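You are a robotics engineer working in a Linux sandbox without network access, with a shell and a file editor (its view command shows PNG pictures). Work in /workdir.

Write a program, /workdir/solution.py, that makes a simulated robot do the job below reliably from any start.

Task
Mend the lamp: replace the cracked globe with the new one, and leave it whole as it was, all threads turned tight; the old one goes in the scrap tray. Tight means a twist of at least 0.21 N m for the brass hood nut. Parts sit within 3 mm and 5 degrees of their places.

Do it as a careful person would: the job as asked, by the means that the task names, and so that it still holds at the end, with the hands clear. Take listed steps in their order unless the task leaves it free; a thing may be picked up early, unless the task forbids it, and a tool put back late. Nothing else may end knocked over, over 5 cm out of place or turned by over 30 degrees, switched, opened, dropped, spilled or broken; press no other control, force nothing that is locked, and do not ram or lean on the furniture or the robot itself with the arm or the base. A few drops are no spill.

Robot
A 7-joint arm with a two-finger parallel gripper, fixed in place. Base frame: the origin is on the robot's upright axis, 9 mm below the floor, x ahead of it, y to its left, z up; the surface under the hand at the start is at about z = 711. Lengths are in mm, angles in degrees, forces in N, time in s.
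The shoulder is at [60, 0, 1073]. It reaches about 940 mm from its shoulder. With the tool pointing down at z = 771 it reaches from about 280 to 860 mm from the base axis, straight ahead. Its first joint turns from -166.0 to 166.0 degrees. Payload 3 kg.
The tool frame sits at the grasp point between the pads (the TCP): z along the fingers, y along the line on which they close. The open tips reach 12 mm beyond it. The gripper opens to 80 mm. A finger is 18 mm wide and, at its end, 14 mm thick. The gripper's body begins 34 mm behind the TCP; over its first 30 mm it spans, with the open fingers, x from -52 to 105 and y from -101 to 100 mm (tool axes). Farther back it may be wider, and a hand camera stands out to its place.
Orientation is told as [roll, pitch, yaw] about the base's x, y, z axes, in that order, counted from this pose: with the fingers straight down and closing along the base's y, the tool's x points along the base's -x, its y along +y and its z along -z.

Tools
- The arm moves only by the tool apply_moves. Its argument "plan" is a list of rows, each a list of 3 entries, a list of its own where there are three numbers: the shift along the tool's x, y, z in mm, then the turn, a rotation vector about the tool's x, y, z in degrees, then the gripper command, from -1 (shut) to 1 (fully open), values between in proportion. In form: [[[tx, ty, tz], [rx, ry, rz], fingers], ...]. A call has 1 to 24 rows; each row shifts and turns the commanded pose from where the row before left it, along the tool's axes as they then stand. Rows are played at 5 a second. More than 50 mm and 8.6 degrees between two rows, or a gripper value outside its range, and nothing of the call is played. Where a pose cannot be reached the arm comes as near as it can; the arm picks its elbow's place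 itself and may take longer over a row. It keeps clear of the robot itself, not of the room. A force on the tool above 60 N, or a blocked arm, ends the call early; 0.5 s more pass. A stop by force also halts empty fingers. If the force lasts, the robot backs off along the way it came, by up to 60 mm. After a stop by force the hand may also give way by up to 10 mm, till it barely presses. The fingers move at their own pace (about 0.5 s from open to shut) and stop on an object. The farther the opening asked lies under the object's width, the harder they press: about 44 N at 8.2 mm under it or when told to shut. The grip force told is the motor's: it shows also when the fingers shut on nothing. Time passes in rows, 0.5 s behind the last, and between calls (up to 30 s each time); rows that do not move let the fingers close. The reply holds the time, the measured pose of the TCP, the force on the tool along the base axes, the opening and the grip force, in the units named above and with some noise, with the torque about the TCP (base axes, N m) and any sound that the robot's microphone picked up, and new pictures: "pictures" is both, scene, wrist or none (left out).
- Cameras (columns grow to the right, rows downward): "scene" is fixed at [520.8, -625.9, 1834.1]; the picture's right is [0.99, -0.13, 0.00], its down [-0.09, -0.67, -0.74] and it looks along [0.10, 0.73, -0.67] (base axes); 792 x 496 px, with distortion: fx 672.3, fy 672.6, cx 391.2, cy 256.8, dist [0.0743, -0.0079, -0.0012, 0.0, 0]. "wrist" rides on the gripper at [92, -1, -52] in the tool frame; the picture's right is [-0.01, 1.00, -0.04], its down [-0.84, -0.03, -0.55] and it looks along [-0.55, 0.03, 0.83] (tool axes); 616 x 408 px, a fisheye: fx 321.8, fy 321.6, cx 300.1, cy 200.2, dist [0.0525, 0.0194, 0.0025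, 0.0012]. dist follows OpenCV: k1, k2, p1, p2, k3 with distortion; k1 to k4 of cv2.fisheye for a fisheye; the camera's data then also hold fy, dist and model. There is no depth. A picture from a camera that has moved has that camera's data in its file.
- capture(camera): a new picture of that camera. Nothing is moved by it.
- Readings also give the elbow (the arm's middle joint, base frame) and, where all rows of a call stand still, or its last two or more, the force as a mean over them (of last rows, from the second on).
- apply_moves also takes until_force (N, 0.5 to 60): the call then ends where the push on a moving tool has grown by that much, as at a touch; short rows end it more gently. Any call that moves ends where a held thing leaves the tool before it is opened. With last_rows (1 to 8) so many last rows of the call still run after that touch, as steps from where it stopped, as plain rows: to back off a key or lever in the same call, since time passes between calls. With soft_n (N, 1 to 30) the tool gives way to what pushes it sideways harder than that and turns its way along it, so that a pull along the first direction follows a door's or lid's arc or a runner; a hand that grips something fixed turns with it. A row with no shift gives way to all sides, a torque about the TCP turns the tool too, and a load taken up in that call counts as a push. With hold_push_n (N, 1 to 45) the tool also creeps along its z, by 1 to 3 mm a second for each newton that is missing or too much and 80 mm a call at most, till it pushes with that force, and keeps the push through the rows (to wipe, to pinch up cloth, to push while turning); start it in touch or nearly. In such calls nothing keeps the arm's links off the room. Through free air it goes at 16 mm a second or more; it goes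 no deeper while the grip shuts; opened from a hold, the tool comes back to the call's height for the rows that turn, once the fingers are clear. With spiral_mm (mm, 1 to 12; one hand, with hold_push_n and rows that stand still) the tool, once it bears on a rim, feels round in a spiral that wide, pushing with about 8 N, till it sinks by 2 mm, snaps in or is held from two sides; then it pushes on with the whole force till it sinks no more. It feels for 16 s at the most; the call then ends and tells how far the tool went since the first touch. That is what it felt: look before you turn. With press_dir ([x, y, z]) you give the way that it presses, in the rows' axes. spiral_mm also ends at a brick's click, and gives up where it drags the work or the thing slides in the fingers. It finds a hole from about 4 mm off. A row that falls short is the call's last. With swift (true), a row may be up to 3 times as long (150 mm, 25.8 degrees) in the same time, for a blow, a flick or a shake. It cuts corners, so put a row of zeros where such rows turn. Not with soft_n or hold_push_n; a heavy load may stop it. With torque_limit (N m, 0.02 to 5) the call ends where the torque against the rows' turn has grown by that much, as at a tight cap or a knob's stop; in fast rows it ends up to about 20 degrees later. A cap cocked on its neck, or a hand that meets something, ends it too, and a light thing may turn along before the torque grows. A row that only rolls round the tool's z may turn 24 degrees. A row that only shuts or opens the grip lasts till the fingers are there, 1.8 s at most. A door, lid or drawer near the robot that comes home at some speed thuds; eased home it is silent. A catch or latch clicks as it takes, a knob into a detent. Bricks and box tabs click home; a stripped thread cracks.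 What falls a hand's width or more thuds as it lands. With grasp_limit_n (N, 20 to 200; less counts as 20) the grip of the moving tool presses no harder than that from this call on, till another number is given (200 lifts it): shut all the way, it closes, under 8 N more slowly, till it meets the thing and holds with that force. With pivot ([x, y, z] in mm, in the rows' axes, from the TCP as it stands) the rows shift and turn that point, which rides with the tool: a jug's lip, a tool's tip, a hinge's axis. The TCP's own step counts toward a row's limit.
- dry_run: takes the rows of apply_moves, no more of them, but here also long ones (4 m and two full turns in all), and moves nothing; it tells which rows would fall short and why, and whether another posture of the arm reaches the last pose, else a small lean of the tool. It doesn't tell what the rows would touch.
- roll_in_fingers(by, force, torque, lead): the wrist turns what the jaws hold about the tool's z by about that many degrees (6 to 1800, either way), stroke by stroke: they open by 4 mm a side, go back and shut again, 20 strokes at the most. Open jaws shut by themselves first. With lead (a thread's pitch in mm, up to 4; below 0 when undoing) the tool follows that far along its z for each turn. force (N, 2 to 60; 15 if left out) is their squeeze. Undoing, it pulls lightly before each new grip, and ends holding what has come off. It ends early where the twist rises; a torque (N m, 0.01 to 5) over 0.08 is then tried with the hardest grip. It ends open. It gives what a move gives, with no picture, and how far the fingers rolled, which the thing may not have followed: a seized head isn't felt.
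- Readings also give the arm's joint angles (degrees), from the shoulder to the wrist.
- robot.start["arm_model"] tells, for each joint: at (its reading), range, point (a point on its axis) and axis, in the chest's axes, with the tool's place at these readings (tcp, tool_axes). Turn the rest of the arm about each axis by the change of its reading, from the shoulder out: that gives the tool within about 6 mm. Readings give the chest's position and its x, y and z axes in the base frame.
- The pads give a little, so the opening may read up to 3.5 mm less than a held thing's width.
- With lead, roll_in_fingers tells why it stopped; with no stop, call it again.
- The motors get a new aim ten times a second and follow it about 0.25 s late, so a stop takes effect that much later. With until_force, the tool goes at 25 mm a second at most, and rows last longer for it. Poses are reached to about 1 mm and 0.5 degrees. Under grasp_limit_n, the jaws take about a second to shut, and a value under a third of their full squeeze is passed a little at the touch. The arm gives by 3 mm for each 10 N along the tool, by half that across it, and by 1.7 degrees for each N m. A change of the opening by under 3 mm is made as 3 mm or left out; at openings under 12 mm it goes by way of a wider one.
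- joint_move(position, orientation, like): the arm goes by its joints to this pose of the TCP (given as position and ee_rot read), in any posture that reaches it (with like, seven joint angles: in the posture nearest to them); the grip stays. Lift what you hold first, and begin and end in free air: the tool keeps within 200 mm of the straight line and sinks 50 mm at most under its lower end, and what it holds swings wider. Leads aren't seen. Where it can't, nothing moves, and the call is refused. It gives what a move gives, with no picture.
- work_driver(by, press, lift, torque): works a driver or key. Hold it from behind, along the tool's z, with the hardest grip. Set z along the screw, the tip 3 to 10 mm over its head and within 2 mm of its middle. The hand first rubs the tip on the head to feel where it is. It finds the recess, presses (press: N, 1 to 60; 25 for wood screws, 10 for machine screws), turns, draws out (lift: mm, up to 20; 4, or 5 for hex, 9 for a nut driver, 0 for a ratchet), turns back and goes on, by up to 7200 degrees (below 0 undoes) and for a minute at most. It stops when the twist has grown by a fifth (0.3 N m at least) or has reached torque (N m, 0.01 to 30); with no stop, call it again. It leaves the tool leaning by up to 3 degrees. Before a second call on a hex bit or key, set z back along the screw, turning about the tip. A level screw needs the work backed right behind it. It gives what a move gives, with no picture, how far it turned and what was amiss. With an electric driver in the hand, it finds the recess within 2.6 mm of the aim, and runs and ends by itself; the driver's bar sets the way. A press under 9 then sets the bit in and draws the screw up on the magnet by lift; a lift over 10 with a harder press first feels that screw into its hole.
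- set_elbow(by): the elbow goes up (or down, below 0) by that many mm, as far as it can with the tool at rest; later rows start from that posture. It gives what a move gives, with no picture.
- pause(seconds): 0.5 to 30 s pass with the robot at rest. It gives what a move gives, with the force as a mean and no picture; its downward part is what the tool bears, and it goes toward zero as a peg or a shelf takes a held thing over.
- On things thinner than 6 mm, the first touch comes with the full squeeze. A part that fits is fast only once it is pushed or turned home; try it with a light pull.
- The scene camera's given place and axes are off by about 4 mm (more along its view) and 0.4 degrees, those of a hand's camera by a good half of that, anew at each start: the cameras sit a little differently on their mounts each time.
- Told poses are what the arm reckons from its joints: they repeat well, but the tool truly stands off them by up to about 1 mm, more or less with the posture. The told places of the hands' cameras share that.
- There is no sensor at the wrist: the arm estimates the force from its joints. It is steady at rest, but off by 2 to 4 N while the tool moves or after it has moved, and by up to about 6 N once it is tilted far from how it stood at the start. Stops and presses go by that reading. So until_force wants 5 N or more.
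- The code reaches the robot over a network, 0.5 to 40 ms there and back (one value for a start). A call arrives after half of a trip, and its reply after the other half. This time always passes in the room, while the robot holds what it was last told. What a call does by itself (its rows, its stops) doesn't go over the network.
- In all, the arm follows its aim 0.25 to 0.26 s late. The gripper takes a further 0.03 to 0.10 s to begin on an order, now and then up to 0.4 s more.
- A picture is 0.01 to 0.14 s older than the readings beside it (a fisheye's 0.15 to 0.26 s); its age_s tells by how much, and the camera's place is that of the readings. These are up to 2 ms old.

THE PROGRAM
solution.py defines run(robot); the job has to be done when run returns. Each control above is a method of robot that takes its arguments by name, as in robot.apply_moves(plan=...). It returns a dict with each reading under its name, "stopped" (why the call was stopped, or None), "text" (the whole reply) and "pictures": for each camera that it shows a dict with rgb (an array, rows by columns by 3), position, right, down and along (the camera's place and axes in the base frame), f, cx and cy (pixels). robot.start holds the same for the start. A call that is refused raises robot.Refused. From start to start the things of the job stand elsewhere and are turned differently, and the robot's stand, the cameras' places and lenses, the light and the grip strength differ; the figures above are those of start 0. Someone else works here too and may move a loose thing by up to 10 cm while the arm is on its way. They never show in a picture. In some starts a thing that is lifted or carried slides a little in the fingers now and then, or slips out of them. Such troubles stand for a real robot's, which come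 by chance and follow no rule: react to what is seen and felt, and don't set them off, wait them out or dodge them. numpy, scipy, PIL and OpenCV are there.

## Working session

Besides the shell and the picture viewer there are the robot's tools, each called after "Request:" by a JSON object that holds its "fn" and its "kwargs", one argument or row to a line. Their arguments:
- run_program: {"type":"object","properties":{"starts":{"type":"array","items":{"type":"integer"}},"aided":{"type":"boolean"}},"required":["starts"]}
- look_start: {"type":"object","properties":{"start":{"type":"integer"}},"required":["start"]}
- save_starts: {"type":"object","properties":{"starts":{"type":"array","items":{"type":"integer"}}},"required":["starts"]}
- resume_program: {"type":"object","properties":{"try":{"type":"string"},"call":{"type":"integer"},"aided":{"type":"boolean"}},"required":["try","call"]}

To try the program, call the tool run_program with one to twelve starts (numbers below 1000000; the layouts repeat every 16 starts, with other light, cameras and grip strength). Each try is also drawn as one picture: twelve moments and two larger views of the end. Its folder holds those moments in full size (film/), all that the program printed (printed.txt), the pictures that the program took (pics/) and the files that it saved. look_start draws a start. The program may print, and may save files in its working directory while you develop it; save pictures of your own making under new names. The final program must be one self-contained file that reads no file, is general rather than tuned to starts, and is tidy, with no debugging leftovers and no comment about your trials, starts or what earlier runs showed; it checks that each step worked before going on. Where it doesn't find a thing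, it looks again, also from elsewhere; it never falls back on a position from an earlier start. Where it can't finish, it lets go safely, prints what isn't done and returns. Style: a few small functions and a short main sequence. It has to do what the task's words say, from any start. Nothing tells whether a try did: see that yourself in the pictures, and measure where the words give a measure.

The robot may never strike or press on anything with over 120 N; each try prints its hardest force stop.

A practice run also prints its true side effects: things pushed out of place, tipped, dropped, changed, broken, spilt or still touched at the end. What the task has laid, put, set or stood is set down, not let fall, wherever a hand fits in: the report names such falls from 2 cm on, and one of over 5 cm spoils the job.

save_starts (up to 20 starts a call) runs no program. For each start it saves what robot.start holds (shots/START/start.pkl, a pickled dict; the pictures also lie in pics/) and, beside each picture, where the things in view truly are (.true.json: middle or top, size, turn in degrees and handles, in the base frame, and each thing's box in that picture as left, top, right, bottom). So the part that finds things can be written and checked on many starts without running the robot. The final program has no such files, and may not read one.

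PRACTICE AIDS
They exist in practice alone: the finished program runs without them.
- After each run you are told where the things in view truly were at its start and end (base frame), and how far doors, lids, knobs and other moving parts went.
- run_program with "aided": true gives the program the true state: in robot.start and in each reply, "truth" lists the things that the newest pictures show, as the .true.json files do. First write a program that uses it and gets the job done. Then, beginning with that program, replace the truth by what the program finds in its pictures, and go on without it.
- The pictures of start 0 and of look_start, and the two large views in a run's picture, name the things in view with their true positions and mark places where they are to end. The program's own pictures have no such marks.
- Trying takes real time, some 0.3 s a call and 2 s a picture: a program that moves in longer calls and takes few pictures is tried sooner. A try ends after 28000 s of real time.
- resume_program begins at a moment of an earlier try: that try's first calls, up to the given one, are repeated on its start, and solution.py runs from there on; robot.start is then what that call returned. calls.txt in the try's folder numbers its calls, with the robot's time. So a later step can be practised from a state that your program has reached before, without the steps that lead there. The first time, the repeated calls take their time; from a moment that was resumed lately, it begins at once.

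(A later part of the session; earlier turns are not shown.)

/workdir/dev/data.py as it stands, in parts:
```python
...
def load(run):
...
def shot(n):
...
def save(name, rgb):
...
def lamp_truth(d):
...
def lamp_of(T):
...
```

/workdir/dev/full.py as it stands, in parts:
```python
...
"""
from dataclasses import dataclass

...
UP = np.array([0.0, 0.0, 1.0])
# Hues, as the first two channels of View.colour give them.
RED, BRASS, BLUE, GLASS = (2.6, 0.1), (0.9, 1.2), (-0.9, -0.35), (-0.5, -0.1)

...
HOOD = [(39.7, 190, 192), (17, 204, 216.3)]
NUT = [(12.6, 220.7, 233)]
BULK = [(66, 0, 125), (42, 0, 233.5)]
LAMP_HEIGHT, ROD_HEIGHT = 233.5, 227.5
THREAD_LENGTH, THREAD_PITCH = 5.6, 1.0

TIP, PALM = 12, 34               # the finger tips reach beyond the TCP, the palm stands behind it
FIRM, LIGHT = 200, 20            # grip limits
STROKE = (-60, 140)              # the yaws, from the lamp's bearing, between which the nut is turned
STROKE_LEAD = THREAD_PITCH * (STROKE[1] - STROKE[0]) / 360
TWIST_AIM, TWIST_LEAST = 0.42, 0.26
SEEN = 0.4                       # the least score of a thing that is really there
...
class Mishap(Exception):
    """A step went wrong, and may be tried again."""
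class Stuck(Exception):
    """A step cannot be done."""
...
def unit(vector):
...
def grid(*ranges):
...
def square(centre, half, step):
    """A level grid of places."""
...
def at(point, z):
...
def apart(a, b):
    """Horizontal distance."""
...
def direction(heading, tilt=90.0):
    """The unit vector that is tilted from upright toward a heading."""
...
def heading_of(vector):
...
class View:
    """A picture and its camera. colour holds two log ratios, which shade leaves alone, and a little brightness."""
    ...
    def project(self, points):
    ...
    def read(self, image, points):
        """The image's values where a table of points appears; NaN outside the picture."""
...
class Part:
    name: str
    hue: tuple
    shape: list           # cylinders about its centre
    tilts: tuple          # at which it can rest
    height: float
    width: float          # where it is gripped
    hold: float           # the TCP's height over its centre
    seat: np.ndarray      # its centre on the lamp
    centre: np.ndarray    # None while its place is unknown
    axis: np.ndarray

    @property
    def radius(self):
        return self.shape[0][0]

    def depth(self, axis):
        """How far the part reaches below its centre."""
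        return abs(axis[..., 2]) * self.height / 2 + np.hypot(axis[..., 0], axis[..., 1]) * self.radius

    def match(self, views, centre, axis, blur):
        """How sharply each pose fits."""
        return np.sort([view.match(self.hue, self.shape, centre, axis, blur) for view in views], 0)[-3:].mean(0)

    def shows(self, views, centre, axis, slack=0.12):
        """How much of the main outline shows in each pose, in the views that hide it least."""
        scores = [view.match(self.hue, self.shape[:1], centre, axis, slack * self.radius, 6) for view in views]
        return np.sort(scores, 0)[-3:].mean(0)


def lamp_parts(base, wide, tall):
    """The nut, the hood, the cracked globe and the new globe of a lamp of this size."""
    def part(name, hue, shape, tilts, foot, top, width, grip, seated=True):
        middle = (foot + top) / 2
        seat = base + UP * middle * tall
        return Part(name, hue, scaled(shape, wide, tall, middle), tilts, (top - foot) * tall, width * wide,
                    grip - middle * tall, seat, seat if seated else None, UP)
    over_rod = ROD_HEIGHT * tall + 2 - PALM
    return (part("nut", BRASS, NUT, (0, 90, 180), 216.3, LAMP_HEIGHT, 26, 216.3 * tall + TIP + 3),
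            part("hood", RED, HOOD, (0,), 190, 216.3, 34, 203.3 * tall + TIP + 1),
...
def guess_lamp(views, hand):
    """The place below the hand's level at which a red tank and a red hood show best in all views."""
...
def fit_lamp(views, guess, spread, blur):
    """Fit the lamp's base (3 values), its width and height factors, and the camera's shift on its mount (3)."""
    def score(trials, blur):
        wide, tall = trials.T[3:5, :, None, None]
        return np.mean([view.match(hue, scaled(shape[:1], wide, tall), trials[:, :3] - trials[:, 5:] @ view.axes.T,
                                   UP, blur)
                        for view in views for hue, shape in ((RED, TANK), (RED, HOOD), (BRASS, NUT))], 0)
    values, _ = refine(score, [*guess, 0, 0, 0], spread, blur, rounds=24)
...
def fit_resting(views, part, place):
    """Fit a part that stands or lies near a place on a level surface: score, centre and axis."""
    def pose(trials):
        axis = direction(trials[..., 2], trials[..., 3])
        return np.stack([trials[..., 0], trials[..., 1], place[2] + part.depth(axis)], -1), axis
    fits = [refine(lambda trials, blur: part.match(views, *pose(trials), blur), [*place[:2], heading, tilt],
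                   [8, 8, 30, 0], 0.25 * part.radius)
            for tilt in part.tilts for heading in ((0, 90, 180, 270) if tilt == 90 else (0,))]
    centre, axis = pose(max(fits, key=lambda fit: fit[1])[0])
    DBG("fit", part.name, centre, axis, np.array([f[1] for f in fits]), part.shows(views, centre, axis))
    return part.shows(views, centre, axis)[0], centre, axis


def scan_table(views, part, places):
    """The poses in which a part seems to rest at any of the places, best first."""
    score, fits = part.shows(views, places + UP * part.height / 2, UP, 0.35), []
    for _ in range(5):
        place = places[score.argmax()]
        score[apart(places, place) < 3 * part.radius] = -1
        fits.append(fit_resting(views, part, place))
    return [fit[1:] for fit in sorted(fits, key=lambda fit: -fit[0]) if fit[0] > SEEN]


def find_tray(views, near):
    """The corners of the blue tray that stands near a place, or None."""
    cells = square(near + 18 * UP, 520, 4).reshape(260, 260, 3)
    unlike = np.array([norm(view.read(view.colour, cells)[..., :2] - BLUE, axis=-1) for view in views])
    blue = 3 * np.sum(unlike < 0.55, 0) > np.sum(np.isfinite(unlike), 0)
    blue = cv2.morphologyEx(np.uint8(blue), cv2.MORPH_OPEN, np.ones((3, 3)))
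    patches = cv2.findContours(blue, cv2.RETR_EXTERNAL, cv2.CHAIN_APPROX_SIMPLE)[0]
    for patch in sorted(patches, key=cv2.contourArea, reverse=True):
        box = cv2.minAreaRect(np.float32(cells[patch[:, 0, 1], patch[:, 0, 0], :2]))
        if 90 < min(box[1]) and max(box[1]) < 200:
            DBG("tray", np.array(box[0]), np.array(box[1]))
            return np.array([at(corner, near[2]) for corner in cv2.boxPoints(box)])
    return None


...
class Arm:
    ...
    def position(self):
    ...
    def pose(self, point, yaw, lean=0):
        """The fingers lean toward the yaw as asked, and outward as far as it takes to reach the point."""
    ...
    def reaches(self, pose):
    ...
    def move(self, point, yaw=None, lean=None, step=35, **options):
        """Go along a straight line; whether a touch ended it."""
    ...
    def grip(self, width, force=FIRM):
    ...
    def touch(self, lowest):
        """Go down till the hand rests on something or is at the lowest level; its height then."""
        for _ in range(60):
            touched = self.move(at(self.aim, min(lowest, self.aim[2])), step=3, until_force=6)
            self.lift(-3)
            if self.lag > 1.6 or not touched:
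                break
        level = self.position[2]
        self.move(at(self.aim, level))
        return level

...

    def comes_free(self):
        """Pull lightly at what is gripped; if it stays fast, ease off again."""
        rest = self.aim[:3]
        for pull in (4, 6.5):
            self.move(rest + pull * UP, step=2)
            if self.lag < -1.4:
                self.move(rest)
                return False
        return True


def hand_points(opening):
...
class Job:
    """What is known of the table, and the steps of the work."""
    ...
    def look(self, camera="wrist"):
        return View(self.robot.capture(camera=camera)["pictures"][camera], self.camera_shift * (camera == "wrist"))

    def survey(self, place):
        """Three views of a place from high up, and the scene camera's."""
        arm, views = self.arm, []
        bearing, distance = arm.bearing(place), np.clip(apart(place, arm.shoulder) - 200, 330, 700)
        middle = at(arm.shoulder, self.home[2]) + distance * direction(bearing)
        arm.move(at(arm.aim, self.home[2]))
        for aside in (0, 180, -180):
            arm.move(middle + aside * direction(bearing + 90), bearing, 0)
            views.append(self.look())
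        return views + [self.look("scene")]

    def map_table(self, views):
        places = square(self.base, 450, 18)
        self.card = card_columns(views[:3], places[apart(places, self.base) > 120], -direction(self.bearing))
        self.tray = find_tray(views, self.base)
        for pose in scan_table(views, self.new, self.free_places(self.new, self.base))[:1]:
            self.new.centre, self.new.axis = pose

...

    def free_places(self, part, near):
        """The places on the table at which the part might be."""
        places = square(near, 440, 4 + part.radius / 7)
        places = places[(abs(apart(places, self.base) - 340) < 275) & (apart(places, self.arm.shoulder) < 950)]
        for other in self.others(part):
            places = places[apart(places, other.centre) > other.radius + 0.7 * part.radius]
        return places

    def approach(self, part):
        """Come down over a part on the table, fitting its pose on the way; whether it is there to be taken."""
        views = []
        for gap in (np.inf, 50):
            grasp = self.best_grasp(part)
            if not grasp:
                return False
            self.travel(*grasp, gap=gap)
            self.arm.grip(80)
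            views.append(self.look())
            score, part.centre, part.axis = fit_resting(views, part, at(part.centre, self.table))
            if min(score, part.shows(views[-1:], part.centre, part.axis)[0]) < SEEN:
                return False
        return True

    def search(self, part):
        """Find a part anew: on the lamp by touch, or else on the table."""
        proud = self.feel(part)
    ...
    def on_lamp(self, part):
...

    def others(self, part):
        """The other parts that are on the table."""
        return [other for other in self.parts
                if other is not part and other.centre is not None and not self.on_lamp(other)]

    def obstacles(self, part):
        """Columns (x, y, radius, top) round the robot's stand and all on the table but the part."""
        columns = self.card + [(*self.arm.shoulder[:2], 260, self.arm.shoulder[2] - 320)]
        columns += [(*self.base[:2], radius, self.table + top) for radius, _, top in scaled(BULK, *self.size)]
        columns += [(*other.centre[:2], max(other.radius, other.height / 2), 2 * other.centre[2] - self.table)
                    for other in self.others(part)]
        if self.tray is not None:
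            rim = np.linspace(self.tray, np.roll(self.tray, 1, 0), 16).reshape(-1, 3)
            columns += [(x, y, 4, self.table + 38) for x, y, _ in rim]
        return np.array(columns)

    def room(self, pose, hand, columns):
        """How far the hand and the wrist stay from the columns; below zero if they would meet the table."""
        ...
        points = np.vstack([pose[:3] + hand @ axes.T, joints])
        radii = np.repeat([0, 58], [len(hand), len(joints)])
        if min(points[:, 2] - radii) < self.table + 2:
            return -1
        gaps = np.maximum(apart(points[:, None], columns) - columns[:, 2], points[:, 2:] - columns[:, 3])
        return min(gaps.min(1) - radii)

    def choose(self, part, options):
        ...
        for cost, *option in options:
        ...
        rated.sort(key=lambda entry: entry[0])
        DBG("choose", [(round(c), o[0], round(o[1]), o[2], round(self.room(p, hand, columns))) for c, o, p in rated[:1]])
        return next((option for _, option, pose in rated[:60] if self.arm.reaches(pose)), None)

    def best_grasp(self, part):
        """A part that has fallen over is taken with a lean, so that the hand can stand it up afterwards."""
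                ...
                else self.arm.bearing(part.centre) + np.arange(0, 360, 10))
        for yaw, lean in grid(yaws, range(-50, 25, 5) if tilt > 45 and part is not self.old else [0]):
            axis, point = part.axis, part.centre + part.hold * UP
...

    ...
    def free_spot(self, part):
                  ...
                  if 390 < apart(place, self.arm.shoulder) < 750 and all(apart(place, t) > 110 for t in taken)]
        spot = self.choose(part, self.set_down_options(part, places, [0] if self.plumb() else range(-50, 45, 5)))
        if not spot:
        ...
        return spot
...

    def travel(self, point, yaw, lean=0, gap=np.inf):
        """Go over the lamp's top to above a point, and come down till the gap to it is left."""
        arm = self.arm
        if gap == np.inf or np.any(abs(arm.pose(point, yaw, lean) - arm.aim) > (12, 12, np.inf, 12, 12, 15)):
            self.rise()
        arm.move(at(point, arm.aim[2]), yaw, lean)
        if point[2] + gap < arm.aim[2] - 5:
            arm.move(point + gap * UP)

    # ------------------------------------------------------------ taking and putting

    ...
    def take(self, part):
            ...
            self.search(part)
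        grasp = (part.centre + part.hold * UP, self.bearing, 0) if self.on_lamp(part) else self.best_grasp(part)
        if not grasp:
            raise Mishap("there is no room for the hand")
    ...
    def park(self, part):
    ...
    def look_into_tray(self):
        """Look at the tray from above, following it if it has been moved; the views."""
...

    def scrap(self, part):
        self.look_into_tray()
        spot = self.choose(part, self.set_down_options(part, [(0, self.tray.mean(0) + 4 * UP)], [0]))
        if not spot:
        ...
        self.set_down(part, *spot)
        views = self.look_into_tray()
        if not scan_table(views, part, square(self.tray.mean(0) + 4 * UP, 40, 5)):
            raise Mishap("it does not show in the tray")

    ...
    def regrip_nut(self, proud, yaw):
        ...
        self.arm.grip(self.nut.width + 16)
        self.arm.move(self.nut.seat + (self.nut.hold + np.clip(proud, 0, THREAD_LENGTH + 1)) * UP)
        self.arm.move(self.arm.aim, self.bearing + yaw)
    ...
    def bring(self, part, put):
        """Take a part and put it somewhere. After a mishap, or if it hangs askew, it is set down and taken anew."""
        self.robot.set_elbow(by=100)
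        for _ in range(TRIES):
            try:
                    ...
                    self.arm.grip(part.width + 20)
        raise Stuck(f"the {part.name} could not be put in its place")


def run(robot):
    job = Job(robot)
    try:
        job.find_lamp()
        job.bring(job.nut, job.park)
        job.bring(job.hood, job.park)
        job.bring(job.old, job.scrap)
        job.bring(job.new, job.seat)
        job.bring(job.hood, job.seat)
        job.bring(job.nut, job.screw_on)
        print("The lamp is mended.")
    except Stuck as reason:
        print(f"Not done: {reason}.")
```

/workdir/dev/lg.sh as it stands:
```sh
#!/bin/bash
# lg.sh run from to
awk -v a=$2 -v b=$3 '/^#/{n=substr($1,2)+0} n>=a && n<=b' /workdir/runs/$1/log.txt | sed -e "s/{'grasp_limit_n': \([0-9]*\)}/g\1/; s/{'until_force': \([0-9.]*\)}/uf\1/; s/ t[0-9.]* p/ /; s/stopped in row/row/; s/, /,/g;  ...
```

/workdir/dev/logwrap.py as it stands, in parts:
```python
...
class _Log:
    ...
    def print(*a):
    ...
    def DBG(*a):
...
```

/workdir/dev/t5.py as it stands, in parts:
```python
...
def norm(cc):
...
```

```bash
cd /workdir; for r in 6 10; do dev/lg.sh 014_start$r 226 600 260 | grep -E '^   (choose|fit|feel|high|twists|tray)|>>|spiral|left the' | sed 's/np.float64//; s/array//' | cut -c1-215; echo; done
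```

```text
   choose [(17,([523.41,261.42,672.7 ]),29,(0.0),38)]
   choose [(19,([456.33,378.56,680.62]),44,(0.0),44)]
   tray [478.85 606.6 ] [128.11 127.45]
   choose [(26,([478.85,606.6 ,721.32]),55,(0.0),16)]
   tray [479.29 606.44] [129.77 129.77]
   fit cracked globe [479.08 605.26 692.4 ] [0. 0. 1.] [0.48 0.16 0.16 0.17 0.1 ] [0.82]
   fit cracked globe [468.33 558.5  684.87] [0.91 0.42 0.  ] [-0.01  0.22  0.2   0.2   0.18] [0.49]
   fit cracked globe [468.33 558.5  684.87] [0.91 0.42 0.  ] [-0.01  0.22  0.2   0.2   0.18] [0.49]
   fit cracked globe [468.33 558.5  684.87] [0.91 0.42 0.  ] [-0.01  0.22  0.2   0.2   0.18] [0.49]
   fit cracked globe [468.33 558.5  684.87] [0.91 0.42 0.  ] [-0.01  0.22  0.2   0.2   0.18] [0.49]
   choose [(284,([757.79,240.14,717.32]),89,(0.0),1)]
   fit new globe [755.27 237.76 688.4 ] [0. 0. 1.] [0.2  0.05 0.07 0.07 0.01] [0.53]
   choose [(284,([755.27,237.76,717.32]),89,(0.0),1)]
   fit new globe [754.59 237.75 688.4 ] [0. 0. 1.] [ 0.18 -0.02 -0.03 -0.02 -0.02] [0.55]
   choose [(284,([754.59,237.75,717.32]),89,(0.0),1)]
   high new globe 1.18
   feel new globe 0.2
   choose [(9,([456.33,378.56,680.62]),44,(0.0),44)]
   fit hood [456.03 378.03 667.48] [ 0. -0.  1.] [0.37] [0.99]
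   choose [(9,([456.03,378.03,680.62]),44,(0.0),44)]
   fit hood [455.84 378.06 667.48] [ 0. -0.  1.] [0.41] [0.99]
   choose [(9,([455.84,378.06,680.62]),44,(0.0),44)]
   high hood 0.56
   feel hood 0.01
   choose [(11,([523.41,261.42,670.7 ]),29,(0.0),38)]
   fit nut [522.26 262.45 663.41] [0. 0. 1.] [0.29 0.19 0.19 0.19 0.19 0.29] [0.75]
   choose [(10,([522.26,262.45,670.7 ]),30,(0.0),39)]
   fit nut [521.87 262.94 663.41] [ 0. -0.  1.] [0.31 0.21 0.21 0.21 0.21 0.26] [0.79]
   choose [(10,([521.87,262.94,670.7 ]),30,(0.0),39)]
   high nut -0.29
   twists 0.1 [0.55 0.37 0.56 0.5  0.53 0.47]
   feel nut 0.2
>> The lamp is mended. #457

   choose [(28,([382.87,598.81,705.32]),62,(0.0),20)]
   tray [323.94 724.97] [127.87 116.89]
   choose [(25,([323.94,724.97,746.02]),70,(0.0),16)]
   tray [323.45 726.58] [127.67 120.13]
   fit cracked globe [325.06 723.98 717.1 ] [ 0. -0.  1.] [0.35 0.15 0.13 0.12 0.06] [0.78]
   fit cracked globe [303.37 683.48 706.46] [0.99 0.12 0.  ] [0.11 0.22 0.22 0.22 0.2 ] [0.58]
   fit cracked globe [303.37 683.48 706.46] [0.99 0.12 0.  ] [0.11 0.22 0.22 0.22 0.2 ] [0.58]
   fit cracked globe [303.37 683.48 706.46] [0.99 0.12 0.  ] [0.11 0.22 0.22 0.22 0.2 ] [0.58]
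   fit cracked globe [303.37 683.48 706.46] [0.99 0.12 0.  ] [0.11 0.22 0.22 0.22 0.2 ] [0.58]
   choose [(20,([578.97,510.13,742.02]),105,(0.0),23)]
   fit new globe [579.49 513.61 713.1 ] [0. 0. 1.] [0.19 0.03 0.07 0.1  0.03] [0.71]
   choose [(23,([579.49,513.61,742.02]),105,(0.0),20)]
   fit new globe [578.61 513.7  713.1 ] [0. 0. 1.] [0.17 0.03 0.06 0.02 0.03] [0.73]
   choose [(23,([578.61,513.7 ,742.02]),105,(0.0),20)]
#296 take>lift  [578.3,512.2,775.1] [-0.1,-0.1,104.6] F[-0.6,-0.4,0.0] Tz-0.01 w19.5/0.1 ['row 6: the held thing left the tool'] |new globe ([580,514,713],-87,0) q[40,55,5,78,-6,46,-56]
>> Trying the new globe again: it slipped out of the fingers. #296
   feel new globe -7.0
   fit new globe [582.26 511.75 713.1 ] [ 0. -0.  1.] [0.24 0.06 0.06 0.09 0.09] [0.86]
   fit new globe [365.55 708.44 702.46] [ 0.17 -0.99  0.  ] [0.2  0.27 0.26 0.26 0.27] [0.64]
   fit new globe [284.   733.38 702.46] [-0.45  0.89  0.  ] [0.14 0.21 0.21 0.21 0.15] [0.51]
   fit new globe [885.83 452.31 702.46] [ 0.99 -0.15  0.  ] [0.15 0.18 0.14 0.14 0.18] [0.26]
   fit new globe [291.24 691.05 702.46] [-0.23  0.97  0.  ] [0.22 0.13 0.27 0.26 0.26] [0.63]
   choose [(21,([582.26,511.75,742.02]),104,(0.0),23)]
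   fit new globe [581.36 513.28 713.1 ] [0. 0. 1.] [0.19 0.03 0.07 0.07 0.03] [0.7]
   choose [(22,([581.36,513.28,742.02]),105,(0.0),21)]
   fit new globe [570.95 548.75 702.46] [-0.68  0.74  0.  ] [-0.03 -0.02  0.08  0.08 -0.02] [-0.04]
   choose []
   choose []
   fit new globe [504.16 473.6  713.1 ] [0. 0. 1.] [0.22 0.09 0.09 0.12 0.12] [0.86]
   fit new globe [365.59 708.49 702.46] [ 0.13 -0.99  0.  ] [0.16 0.21 0.27 0.19 0.31] [0.68]
   fit new globe [291.96 687.63 702.46] [ 0.19 -0.98  0.  ] [0.17 0.26 0.23 0.23 0.26] [0.59]
   fit new globe [481.35 642.63 702.46] [-0.36 -0.93  0.  ] [0.1  0.16 0.15 0.18 0.18] [0.35]
   fit new globe [556.03 582.94 702.46] [-0.78 -0.63  0.  ] [0.09 0.12 0.12 0.18 0.18] [0.37]
   choose [(10,([504.16,473.6 ,742.02]),57,(0.0),43)]
   fit new globe [502.98 474.89 713.1 ] [0. 0. 1.] [0.22 0.09 0.09 0.08 0.06] [0.81]
   choose [(10,([502.98,474.89,742.02]),57,(0.0),43)]
   fit new globe [502.29 475.64 713.1 ] [0. 0. 1.] [ 0.2   0.02  0.02 -0.    0.  ] [0.78]
   choose [(10,([502.29,475.64,742.02]),57,(0.0),43)]
   high new globe 2.08
   feel new globe 0.1
   choose [(21,([382.87,598.81,705.32]),62,(0.0),19)]
   fit hood [383.44 598.16 692.18] [ 0. -0.  1.] [0.34] [0.98]
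   choose [(20,([383.44,598.16,705.32]),62,(0.0),20)]
   fit hood [382.82 599.17 692.18] [0. 0. 1.] [0.38] [0.98]
   choose [(21,([382.82,599.17,705.32]),62,(0.0),19)]
   high hood 0.86
   feel hood 0.01
   choose [(9,([412.34,467.08,695.4 ]),53,(0.0),96)]
   fit nut [412.96 467.77 688.11] [0. 0. 1.] [0.16 0.12 0.12 0.12 0.12 0.15] [0.59]
   choose [(9,([412.96,467.77,695.4 ]),53,(0.0),95)]
   fit nut [412.12 469.08 688.11] [0. 0. 1.] [0.23 0.18 0.18 0.18 0.18 0.17] [0.66]
   choose [(9,([412.12,469.08,695.4 ]),53,(0.0),95)]
   high nut 0.41
   twists 0.08 [0.42 0.42 0.3  0.39 0.16 0.43 0.56 0.39 0.39 0.15 0.41 0.35 0.24 0.29 0.49 0.67 0.5 ]
   feel nut 0.0
>> The lamp is mended. #516
```

```bash
cd /workdir/dev; cat > t17.py <<'E'
import sys,time,pickle; import data; from data import load,RUNS,lamp_truth; import full; from full import *
ims=[]
def crop(e,c,R=24):
    v=View(e['pic']); c=np.array(c,float); u=v.project(c[None,None])[0,0]; s=R*v.lens['f']/norm(c-v.eye)
    M=np.float32([[s/64,0,u[0]-s],[0,s/64,u[1]-s]])
    return cv2.warpAffine(e['pic']['rgb'],M,(128,128),flags=cv2.WARP_INVERSE_MAP|cv2.INTER_CUBIC)
for r in ['011_start4','011_start9','011_start14','011_start7','011_start11','011_start12','011_start13','011_start24']:
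    E=[e for e in load(r) if 'fallen brass' in e['where'] and e['cam']=='wrist'][-3:]
    ims+=[crop(e,e['T']['brass hood nut']['centre']) if 'brass hood nut' in e['T'] else np.zeros((128,128,3),np.uint8) for e in E]
for r in ['014_start6','014_start10']:
    E=[e for e in load(r) if 'approach' in e['where']]
    ims+=[crop(e,e['T']['brass hood nut']['centre']) for e in E[-2:]]+[crop(e,e['T']['new globe']['centre'],70) for e in E[:2]]+[crop(e,e['T']['lamp hood']['centre'],60) for e in E[-4:-2]]
data.grid(ims,9)
E
python3 t17.py
```

```text
(no output)
```

View /workdir/pics/z.png

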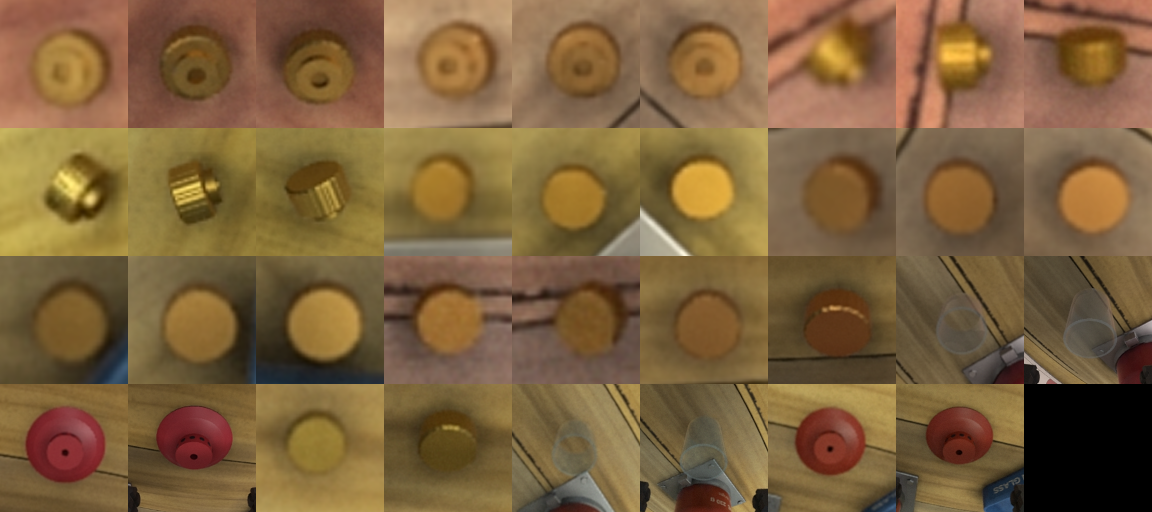

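Request:
{"fn": "save_starts", "kwargs": {
  "starts": [100,101,102,103,104,105,106,107,108,109,110,111,112,113,114,115,116,117,118,119]
}}

```text
shots/100: start.pkl, pics/000_scene.true.json, pics/000_wrist.true.json
shots/101: start.pkl, pics/000_scene.true.json, pics/000_wrist.true.json
shots/102: start.pkl, pics/000_scene.true.json, pics/000_wrist.true.json
shots/103: start.pkl, pics/000_scene.true.json, pics/000_wrist.true.json
shots/104: start.pkl, pics/000_scene.true.json, pics/000_wrist.true.json
shots/105: start.pkl, pics/000_scene.true.json, pics/000_wrist.true.json
shots/106: start.pkl, pics/000_scene.true.json, pics/000_wrist.true.json
shots/107: start.pkl, pics/000_scene.true.json, pics/000_wrist.true.json
shots/108: start.pkl, pics/000_scene.true.json, pics/000_wrist.true.json
shots/109: start.pkl, pics/000_scene.true.json, pics/000_wrist.true.json
shots/110: start.pkl, pics/000_scene.true.json, pics/000_wrist.true.json
shots/111: start.pkl, pics/000_scene.true.json, pics/000_wrist.true.json
shots/112: start.pkl, pics/000_scene.true.json, pics/000_wrist.true.json
shots/113: start.pkl, pics/000_scene.true.json, pics/000_wrist.true.json
shots/114: start.pkl, pics/000_scene.true.json, pics/000_wrist.true.json
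shots/115: start.pkl, pics/000_scene.true.json, pics/000_wrist.true.json
shots/116: start.pkl, pics/000_scene.true.json, pics/000_wrist.true.json
shots/117: start.pkl, pics/000_scene.true.json, pics/000_wrist.true.json
shots/118: start.pkl, pics/000_scene.true.json, pics/000_wrist.true.json
shots/119: start.pkl, pics/000_scene.true.json, pics/000_wrist.true.json
```

Request:
{"fn": "save_starts", "kwargs": {
  "starts": [120,121,122,123,124,125,126,127,128,129,130,131,132,133,134,135,136,137,138,139]
}}

```text
shots/120: start.pkl, pics/000_scene.true.json, pics/000_wrist.true.json
shots/121: start.pkl, pics/000_scene.true.json, pics/000_wrist.true.json
shots/122: start.pkl, pics/000_scene.true.json, pics/000_wrist.true.json
shots/123: start.pkl, pics/000_scene.true.json, pics/000_wrist.true.json
shots/124: start.pkl, pics/000_scene.true.json, pics/000_wrist.true.json
shots/125: start.pkl, pics/000_scene.true.json, pics/000_wrist.true.json
shots/126: start.pkl, pics/000_scene.true.json, pics/000_wrist.true.json
shots/127: start.pkl, pics/000_scene.true.json, pics/000_wrist.true.json
shots/128: start.pkl, pics/000_scene.true.json, pics/000_wrist.true.json
shots/129: start.pkl, pics/000_scene.true.json, pics/000_wrist.true.json
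shots/130: start.pkl, pics/000_scene.true.json, pics/000_wrist.true.json
shots/131: start.pkl, pics/000_scene.true.json, pics/000_wrist.true.json
shots/132: start.pkl, pics/000_scene.true.json, pics/000_wrist.true.json
shots/133: start.pkl, pics/000_scene.true.json, pics/000_wrist.true.json
shots/134: start.pkl, pics/000_scene.true.json, pics/000_wrist.true.json
shots/135: start.pkl, pics/000_scene.true.json, pics/000_wrist.true.json
shots/136: start.pkl, pics/000_scene.true.json, pics/000_wrist.true.json
shots/137: start.pkl, pics/000_scene.true.json, pics/000_wrist.true.json
shots/138: start.pkl, pics/000_scene.true.json, pics/000_wrist.true.json
shots/139: start.pkl, pics/000_scene.true.json, pics/000_wrist.true.json
```

```bash
cd /workdir/dev; cat > t18.py <<'E'
import sys,time,pickle; import data; import full; from full import *
import matplotlib; matplotlib.use('Agg'); import matplotlib.pyplot as plt
np.set_printoptions(precision=2,suppress=True,linewidth=200)
plt.figure(figsize=(11,6)); errs=[]; ims=[]
for n in list(range(16))+list(range(100,140)):
    s,T=data.shot(n); base,sxy,sz=data.lamp_of(T); V=[View(p) for p in s['pictures'].values()]
    g=guess_lamp(V,np.array(s['position'])); errs.append(int(norm(g-base)))
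    v=View(s['pictures']['scene']); h=heading_of(v.eye-base)
    f=lambda P:np.nanmedian(v.read(v.colour,np.array(P,float)[None])[0,:,:2],0)
    nut=f(square(base+UP*228*sz,5,2)); hood=f(base+UP*197*sz+30*sxy*direction(h+np.linspace(-80,80,9))); tank=f(base+UP*45*sz+54*sxy*direction(h+np.linspace(-60,60,9)))
    tab=f(base+170*direction(heading_of(-base)+np.linspace(-60,60,30))); t=T['scrap tray']; tray=f(square(np.array(t.get('top',t.get('centre'))),30,5))
    plt.plot(*np.array([nut,tab]).T,'-',c='0.7',lw=.6)
    for p,c in ((nut,'orange'),(hood,'r'),(tank,'m'),(tab,'k'),(tray,'b')): plt.plot(*p,'.',c=c)
    if norm(nut-tab)<0.35 or norm(tab-BRASS)-norm(nut-BRASS)<0.15: print(n,nut,tab,round(norm(tab-BRASS)-norm(nut-BRASS),2))
plt.grid(); plt.axis('equal'); plt.tight_layout(); plt.savefig('../pics/z.png',dpi=80); print(errs)
E
python3 t18.py
```

```text
Traceback (most recent call last):
  File "/workdir/dev/t18.py", line 2, in <module>
    import matplotlib; matplotlib.use('Agg'); import matplotlib.pyplot as plt
    ^^^^^^^^^^^^^^^^^
ModuleNotFoundError: No module named 'matplotlib'
```

View /workdir/pics/z.png

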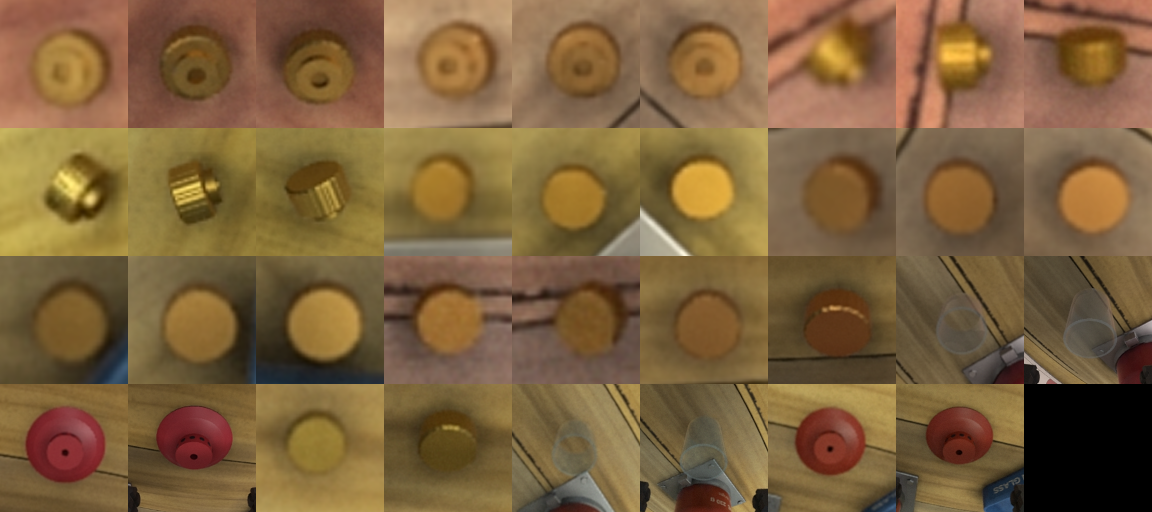

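```bash
cd /workdir/dev; python3 - <<'E'
s=open('t18.py').read()
s=s.replace("import matplotlib; matplotlib.use('Agg'); import matplotlib.pyplot as plt\n","")
s=s.replace("plt.figure(figsize=(11,6));","""im=np.full((450,900,3),255,np.uint8); px=lambda p:(int(270+180*p[0]),int(300-180*p[1]))
for k in np.arange(-2,4,.5): cv2.line(im,px((k,-2)),px((k,3)),(200 if k else 0,)*3); cv2.line(im,px((-2,k)),px((4,k)),(200 if k else 0,)*3)
pass;""")
s=s.replace("plt.plot(*np.array([nut,tab]).T,'-',c='0.7',lw=.6)","cv2.line(im,px(nut),px(tab),(170,170,170))")
s=s.replace("((nut,'orange'),(hood,'r'),(tank,'m'),(tab,'k'),(tray,'b')): plt.plot(*p,'.',c=c)","((nut,(255,160,0)),(hood,(255,0,0)),(tank,(255,0,255)),(tab,(0,0,0)),(tray,(0,0,255))): cv2.circle(im,px(np.nan_to_num(p)),3,c,-1)")
s=s.replace("plt.grid(); plt.axis('equal'); plt.tight_layout(); plt.savefig('../pics/z.png',dpi=80);","data.save('z',im);")
open('t18.py','w').write(s)
E
python3 t18.py
```

```text
0 [0.45 0.65] [0.35 0.41] 0.26
2 [0.54 0.55] [0.38 0.43] 0.19
6 [0.45 0.86] [0.25 0.68] 0.27
7 [0.48 0.72] [0.35 0.61] 0.16
8 [0.62 0.58] [0.47 0.28] 0.33
10 [0.55 0.87] [0.49 0.62] 0.23
12 [0.44 0.57] [0.19 0.39] 0.3
103 [0.32 0.41] [0.56 0.4 ] -0.11
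104 [0.32 0.64] [0.17 0.43] 0.25
105 [-0.47 -0.34] [0.44 0.49] -1.21
114 [0.33 0.55] [0.19 0.44] 0.17
117 [0.63 0.78] [0.4  0.73] 0.19
122 [0.45 0.88] [0.25 0.62] 0.32
127 [0.68 0.52] [0.63 0.43] 0.1
130 [0.44 0.66] [0.17 0.58] 0.25
136 [-0.63 -0.1 ] [0.1  0.56] -0.98
[13, 22, 8, 11, 6, 7, 28, 16, 5, 8, 47, 29, 22, 14, 15, 34, 10, 20, 22, 31, 19, 36, 27, 22, 11, 13, 6, 21, 16, 14, 23, 11, 12, 13, 25, 14, 5, 20, 33, 38, 13, 5, 7, 28, 29, 23, 12, 7, 9, 9, 32, 10, 17, 13, 32, 17]
```

View /workdir/pics/z.png

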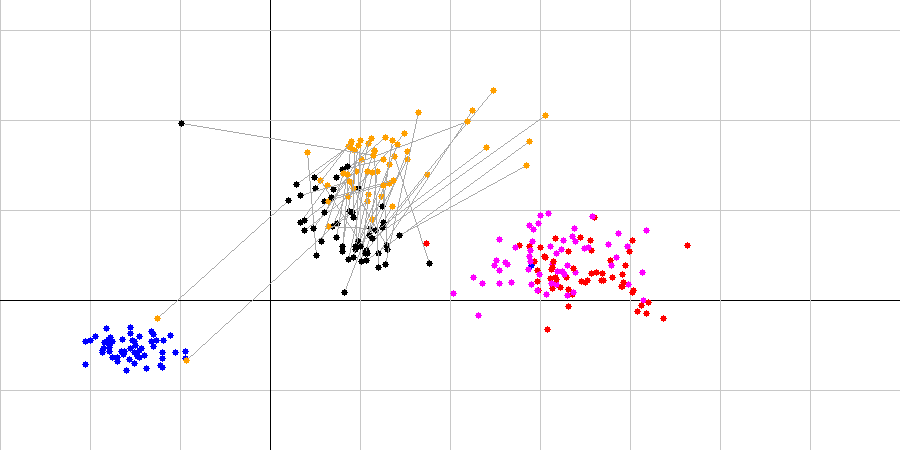

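```bash
cd /workdir; cat > dev/ed.py <<'E'
import re
P='/workdir/dev/full.py'
class Ed:
    def __enter__(s): s.s=open(P).read(); return s
    def __exit__(s,t,*a):
        if t is None: open(P,'w').write(s.s)
    def rep(s,a,b):
        assert s.s.count(a)==1,(s.s.count(a),a); s.s=s.s.replace(a,b)
    def fn(s,name,new):
        m=re.search(r'^( *)def '+name+r'\(',s.s,re.M); ind=len(m[1]); a=m.start()
        e=re.search(r'\n+(?= {0,%d}\S)'%ind,s.s[m.end():]); b=m.end()+e.start() if e else len(s.s.rstrip('\n'))
        s.s=s.s[:a]+new.strip('\n')+s.s[b:]
E
cd dev; python3 - <<'E'
from ed import Ed
with Ed() as e:
    e.rep('(0.9, 1.2), (-0.9, -0.35)','(1.2, 1.6), (-0.85, -0.3)')
    e.rep('(RED, HOOD), (BRASS, NUT))]','(RED, HOOD), (None, NUT))]')
    e.rep('BULK = [(66, 0, 125), (42, 0, 233.5)]','BULK = [(64, 0, 125), (22, 0, 196), (5, 0, 228)]')
    e.rep('THREAD_LENGTH, THREAD_PITCH = 5.6, 1.0','THREAD_LENGTH, THREAD_PITCH = 5.3, 1.0')
    e.rep('THREAD_LENGTH + 1))','THREAD_LENGTH))')
    e.fn('comes_free','''
    def comes_free(self):
        """Pull lightly at what is gripped; if it stays fast, ease off again."""
        rest, level = self.aim[:3], self.position[2]
        for pull, rise in ((4, 0.7), (8, 4)):
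            self.move(at(rest, level + pull), step=2)
            if self.position[2] < level + rise:
                self.move(rest)
                return False
        return True
''')
    e.rep('''    @property
    def lag(self):
        """How far something keeps the hand above its aim."""
        return self.position[2] - self.aim[2]

''','')
    e.rep('if self.lag > 1.6 or not touched:','if self.position[2] > self.aim[2] + 1.6 or not touched:')
    e.fn('scan_table','''
def scan_table(views, part, places):
    """The poses in which a part seems to rest at any of the places, best first."""
    score, fits = part.shows(views, places + UP * part.height / 2, UP, 0.35), []
    for _ in range(5):
        place = places[score.argmax()]
        score[apart(places, place) < 3 * part.radius] = -1
        fits.append(fit_resting(views, part, place))
    fits.sort(key=lambda fit: -fit[0])
    return [(centre, axis) for shown, centre, axis in fits if shown > SEEN and apart(places, centre).min() < 8]
''')
    e.rep('''            arm.move(middle + aside * direction(bearing + 90), bearing, 0)
''','''            point = middle + aside * direction(bearing + 90)
            if arm.reaches(arm.pose(point, bearing)):
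                arm.move(point, bearing, 0)
''')
    e.fn('free_places','''
    def free_places(self, part, near):
        """The places on the table at which the part might be."""
        places = square(near, 440, 4 + part.radius / 7)
        places = places[(apart(places, self.base) < 620) & (apart(places, self.arm.shoulder) < 950)]
        for column in self.obstacles(part):
            places = places[apart(places, column) > 0.85 * column[2] + 0.7 * part.radius]
        return places
''')
    e.fn('approach','''
    def approach(self, part):
        """Come down over a part on the table, fitting its pose on the way; whether it is there to be taken."""
        views = []
        for gap in (np.inf, 50):
            grasp = self.best_grasp(part, [0])
            if not grasp:
                return False
            self.travel(*grasp, gap=gap)
            self.arm.grip(80)
            views.append(self.look())
            _, part.centre, part.axis = fit_resting(views, part, at(part.centre, self.table))
            DBG("close", part.name, part.shows(views[-1:], part.centre, part.axis)[0])
            if part.shows(views[-1:], part.centre, part.axis)[0] < SEEN / 2:
                return False
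        return True
''')
    e.fn('others','''
    def others(self, part):
        return [other for other in self.parts if other is not part and other.centre is not None]
''')
    e.rep('''max(other.radius, other.height / 2), 2 * other.centre[2] - self.table)
                    for other in self.others(part)]''','''other.radius + other.height / 4 * (1 - abs(other.axis[2])),
                     other.centre[2] + other.depth(other.axis)) for other in self.others(part)]''')
    e.rep('''        gaps = np.maximum(apart(points[:, None], columns) - columns[:, 2], points[:, 2:] - columns[:, 3])
        return min(gaps.min(1) - radii)''','''        beside, above = apart(points[:, None], columns) - columns[:, 2], points[:, 2:] - columns[:, 3]
        return min(np.hypot(beside.clip(0), above.clip(0)).min(1) - radii)''')
    e.rep('np.repeat([0, 58]','np.repeat([0, 55]')
    e.rep('def best_grasp(self, part):','def best_grasp(self, part, leans):')
    e.rep('range(-50, 25, 5) if tilt > 45 and part is not self.old else [0]','leans if tilt > 45 else [0]')
    e.rep('''        grasp = (part.centre + part.hold * UP, self.bearing, 0) if self.on_lamp(part) else self.best_grasp(part)
''','''        grasp = ((part.centre + part.hold * UP, self.bearing, 0) if self.on_lamp(part)
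                 else self.best_grasp(part, [0] if part is self.old else LEANS))
''')
    e.rep('else range(-50, 45, 5)))','else LEANS))')
    e.rep('FIRM, LIGHT = 200, 20            # grip limits\n','FIRM, LIGHT = 200, 20            # grip limits\nLEANS = range(-50, 45, 5)        # of the hand, to stand a fallen part up\n')
    e.fn('rise','''
    def cruise(self):
        """The level at which the hand and what it holds pass over the lamp."""
        hanging = self.carried.hold + self.carried.height / 2 if self.arm.held else 0
        return self.top() + max(50, hanging + 20)

    def rise(self):
        if self.arm.aim[2] < self.cruise() - 1:
            self.arm.move(at(self.arm.aim, self.cruise()))
''')
    e.fn('travel','''
    def travel(self, point, yaw, lean=0, gap=np.inf):
        """Go to the gap above a point: straight if the hand is nearly there, or else by way of the cruise level."""
        arm, end = self.arm, at(point, min(point[2] + gap, self.cruise()))
        if np.any(abs(arm.pose(end, yaw, lean) - arm.aim) > (12, 12, np.inf, 12, 12, 15)):
            self.rise()
            arm.move(at(point, self.cruise()), yaw, lean)
        if not np.allclose(arm.aim, arm.pose(end, yaw, lean)):
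            arm.move(end, yaw, lean)
''')
    e.rep('''        views = self.look_into_tray()
        if not scan_table(views, part, square(self.tray.mean(0) + 4 * UP, 40, 5)):
            raise Mishap("it does not show in the tray")''','''        if not self.in_tray(part):
            raise Mishap("it does not show in the tray")''')
    e.rep('''    def scrap(self, part):''','''    def in_tray(self, part):
        views = self.look_into_tray()
        places = square(self.tray.mean(0) + TRAY_FLOOR * UP, 70, 4)
        margins = [cv2.pointPolygonTest(np.float32(self.tray[:, :2]), place[:2], True) for place in places]
        return bool(scan_table(views, part, places[np.array(margins) > part.radius]))

    def scrap(self, part):''')
    e.rep('self.tray.mean(0) + 4 * UP)], [0]))','self.tray.mean(0) + TRAY_FLOOR * UP)], [0]))')
    e.rep('THREAD_LENGTH, THREAD_PITCH = 5.3, 1.0\n','THREAD_LENGTH, THREAD_PITCH = 5.3, 1.0\nTRAY_FLOOR, TRAY_RIM = 4, 36\n')
    e.rep('square(near + 18 * UP, 520, 4)','square(near + UP * TRAY_RIM / 2, 520, 4)')
    e.rep('self.table + 38)','self.table + TRAY_RIM)')
    e.rep('        self.robot.set_elbow(by=100)\n','')
    e.rep('''        raise Stuck(f"the {part.name} could not be put in its place")
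''','''        raise Stuck(f"the {part.name} could not be put in its place")

    def discard(self, part):
        """Bring a part to the tray; one that has slipped into it where the fingers cannot follow is left there."""
        try:
            self.bring(part, self.scrap)
        except Stuck:
            if self.arm.held or not self.in_tray(part):
                raise

    def stand_back(self):
        """Set down whatever is still held, and take the hand well clear."""
        arm = self.arm
        with suppress(Mishap, Stuck):
            if arm.held:
                self.park(self.carried)
        with suppress(Mishap):
            if arm.held:
                arm.touch(self.table)
            arm.grip(min(80, arm.reading["grip_width"] + 20))
            arm.move(at(arm.aim, self.home[2]))
''')
    e.rep('from dataclasses import','from contextlib import suppress\nfrom dataclasses import')
    e.fn('run','''
def run(robot):
    job = Job(robot)
    steps = [("find the lamp", job.find_lamp),
             ("take off the nut", lambda: job.bring(job.nut, job.park)),
             ("take off the hood", lambda: job.bring(job.hood, job.park)),
             ("scrap the cracked globe", lambda: job.discard(job.old)),
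             ("fit the new globe", lambda: job.bring(job.new, job.seat)),
             ("put the hood back", lambda: job.bring(job.hood, job.seat)),
             ("screw the nut tight", lambda: job.bring(job.nut, job.screw_on))]
    for index, (name, step) in enumerate(steps):
        try:
            step()
        except (Mishap, Stuck, robot.Refused) as reason:
            print(f"Stopped, because {reason}. Not done: {', '.join(name for name, _ in steps[index:])}.")
            break
    else:
        print("The lamp is mended, and the cracked globe is in the scrap tray.")
    job.stand_back()
''')
E
cat > t19.py <<'E'
import sys,time,pickle; import data; from data import load,RUNS,lamp_truth; import full; from full import *
np.set_printoptions(precision=3,suppress=True,linewidth=200)
L=[]; full.DBG=lambda *a:L.append(a)
def rough(view,part,centre,axis):
    radius,foot,top=part.shape[0]; closed=(view.eye-centre)@axis>0
    u=unit(np.cross(axis,view.eye-centre)); disc=grid(*[np.linspace(-.45,.45,9)]*2)@[u,np.cross(axis,u)]
    return closed, np.std(view.read(view.light[...,1],(centre+axis*(top if closed else foot)+radius*disc)[None]))
for r in RUNS[8:]:
    d=load(r); base,sxy,sz=lamp_truth(d)
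    p=fit_lamp([View(e['pic']) for e in d[6:10]],[*base,sxy,sz],[3,3,0,.02,0,2,2,2],5); print(r,p[:2]-base[:2],p[3]-sxy,p[5:],np.array(L[-1][2:]))
    nut=lamp_parts(p[:3],*p[3:5])[0]
    E=[e for e in d if 'fallen brass' in e['where'] and e['cam']=='wrist']; T=E[-1]['T']['brass hood nut']; V=[View(e['pic'],p[5:]) for e in E]
    for vs in (V[:1],V[-2:-1],V[-2:]):
        s,c,a=fit_resting(vs,nut,at(np.array(T['centre'])+3,p[2])); print('   ',T['tilt'],round(s,2),(c-T['centre']).round(1),a.round(1),L[-1][4].round(2),rough(vs[-1],nut,c,a))
E
python3 t19.py | sed 's/np.True_/T/; s/np.False_/F/; s/np.float32//'
```

```text
011_start4 [-0.181  0.671] -0.0008134092935050408 [ 0.248 -0.584 -0.217] [0.55  0.843]
    180 0.59 [ 1.4 -3.6  3.9] [ 0.8 -0.6  0. ] [0.22 0.23 0.23 0.23 0.23 0.2 ] (T, (0.21374696))
    180 0.82 [-0.1  1.3 -0. ] [ 0.  0. -1.] [0.34 0.22 0.22 0.22 0.21 0.36] (F, (0.15246324))
    180 0.83 [ 0.4  1.2 -0. ] [ 0. -0. -1.] [0.25 0.18 0.17 0.18 0.18 0.36] (F, (0.17748286))
011_start7 [-0.21   0.548] -0.01204301685007858 [-0.266  0.187 -1.434] [0.487 0.805]
    86 0.6 [-6.9 -2.9  0. ] [0.8 0.6 0. ] [0.23 0.3  0.3  0.3  0.3  0.24] (F, (0.038158517))
    86 0.77 [-1.8 -0.9  0. ] [0.8 0.5 0. ] [0.14 0.33 0.33 0.33 0.33 0.19] (T, (0.30035183))
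    86 0.78 [-2.2 -1.5  0. ] [0.9 0.5 0. ] [0.19 0.3  0.3  0.3  0.3  0.2 ] (F, (0.026345473))
011_start9 [0.254 1.338] 0.010683080904683395 [-0.753  1.736 -1.631] [0.513 0.824]
    180 0.85 [-0.4  1.4 -0. ] [ 0.  0. -1.] [0.43 0.37 0.37 0.37 0.37 0.43] (F, (0.094000466))
    180 0.86 [-0.1  1.9 -0. ] [ 0.  0. -1.] [0.43 0.32 0.32 0.32 0.32 0.44] (F, (0.08279457))
    180 0.86 [ 0.2  1.4 -0. ] [ 0. -0. -1.] [0.37 0.29 0.29 0.29 0.29 0.41] (F, (0.094274506))
011_start11 [ 0.111 -0.786] 0.0067223822229673935 [ 0.91   2.24  -0.564] [0.517 0.845]
    0 0.83 [ 1.8 -0.8 -0.1] [0. 0. 1.] [0.41 0.41 0.41 0.41 0.41 0.41] (T, (0.013660029))
    0 0.85 [ 3.4  0.2 -0.1] [0. 0. 1.] [0.4  0.29 0.32 0.29 0.32 0.39] (T, (0.019421013))
    0 0.83 [ 1.5 -0.2 -0.1] [0. 0. 1.] [0.34 0.28 0.28 0.28 0.28 0.3 ] (T, (0.018753776))
011_start12 [0.037 0.772] 0.014296309034055765 [-2.239  0.491 -5.007] [0.55  0.864]
    0 0.89 [-0.9 -0.7  0.6] [ 0.  0. -1.] [0.49 0.44 0.44 0.44 0.44 0.5 ] (F, (0.009917253))
    0 0.89 [-1.8 -1.2  0.6] [ 0. -0.  1.] [0.47 0.37 0.37 0.35 0.36 0.46] (T, (0.02572184))
    0 0.89 [-1.2 -1.2  0.6] [0. 0. 1.] [0.45 0.35 0.34 0.35 0.33 0.42] (T, (0.027330013))
011_start13 [0.016 0.431] -0.0015951724370568687 [-0.751  2.138 -3.52 ] [0.503 0.812]
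    0 0.88 [-1.4 -0.9  0.5] [0. 0. 1.] [0.48 0.46 0.46 0.46 0.46 0.47] (T, (0.018021224))
    0 0.84 [0.1 3.3 0.5] [ 0. -0.  1.] [0.33 0.25 0.27 0.25 0.27 0.31] (T, (0.038480345))
    0 0.83 [-0.6  2.   0.5] [ 0. -0.  1.] [0.28 0.2  0.22 0.22 0.22 0.26] (T, (0.05072502))
011_start14 [-0.282  0.425] -0.001057801384770407 [-1.354  2.694 -1.937] [0.562 0.865]
    86 0.92 [-1.7  2.2  0.4] [-0.8  0.5  0. ] [0.44 0.55 0.55 0.55 0.55 0.45] (T, (0.08968134))
    86 0.78 [-2.4  2.8  0.4] [ 0.9 -0.3  0. ] [0.25 0.42 0.43 0.42 0.43 0.28] (T, (0.18152703))
    86 0.83 [-3.1  2.3  0.4] [ 0.9 -0.4  0. ] [0.34 0.47 0.47 0.47 0.47 0.36] (F, (0.100584574))
011_start24 [-1.231  0.588] 0.0018944544808902064 [-0.86   1.064 -0.203] [0.508 0.868]
    0 0.89 [ 0.9 -1.8  0.8] [0. 0. 1.] [0.51 0.45 0.45 0.45 0.45 0.51] (T, (0.013608448))
    0 0.89 [ 0.9 -1.8  0.8] [0. 0. 1.] [0.51 0.45 0.45 0.45 0.45 0.51] (T, (0.013608448))
    0 0.86 [0.  1.5 0.8] [ 0.  0. -1.] [0.31 0.32 0.32 0.28 0.32 0.42] (F, (0.01971961))
```

```bash
cd /workdir/dev; python3 - <<'E'
from ed import Ed
with Ed() as e:
    e.rep('''        return np.sort(scores, 0)[-3:].mean(0)

''','''        return np.sort(scores, 0)[-3:].mean(0)

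    def wrong_way_round(self, view, centre, axis):
        """For the nut, which can rest on either end: its closed end looks plain, its open one does not."""
        radius, foot, top = self.shape[0]
        closed, across = (view.eye - centre) @ axis > 0, unit(np.cross(axis, view.eye - centre))
        patch = grid(*[np.linspace(-0.4, 0.4, 9) * radius] * 2) @ [across, np.cross(axis, across)]
        light = view.read(view.light[..., 1], (centre + axis * (top if closed else foot) + patch)[None])
        if 180 in self.tilts and abs(axis[2]) > .5: DBG("rough", axis[2], round(100 * np.std(light), 1))
        return 180 in self.tilts and closed != (np.std(light) < 0.06)

''')
    e.rep('''    centre, axis = pose(max(fits, key=lambda fit: fit[1])[0])
''','''    centre, axis = pose(max(fits, key=lambda fit: fit[1] - 0.15 * part.wrong_way_round(views[-1], *pose(fit[0])))[0])
''')
    e.rep('''        return View(self.robot.capture''','''        self.robot.pause(seconds=0.5)  # pictures lag behind the arm
        return View(self.robot.capture''')
    e.rep('DBG("choose", [(round(c), o[0], round(o[1]), o[2], round(self.room(p, hand, columns))) for c, o, p in rated[:1]])','DBG("choose", *[x for c, o, p in rated[:1] for x in (round(c), o[0], round(o[1]), o[2], round(self.room(p, hand, columns)))])')
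E
cd ..; cat dev/full.py dev/logwrap.py > solution.py
```

```text
(no output)
```

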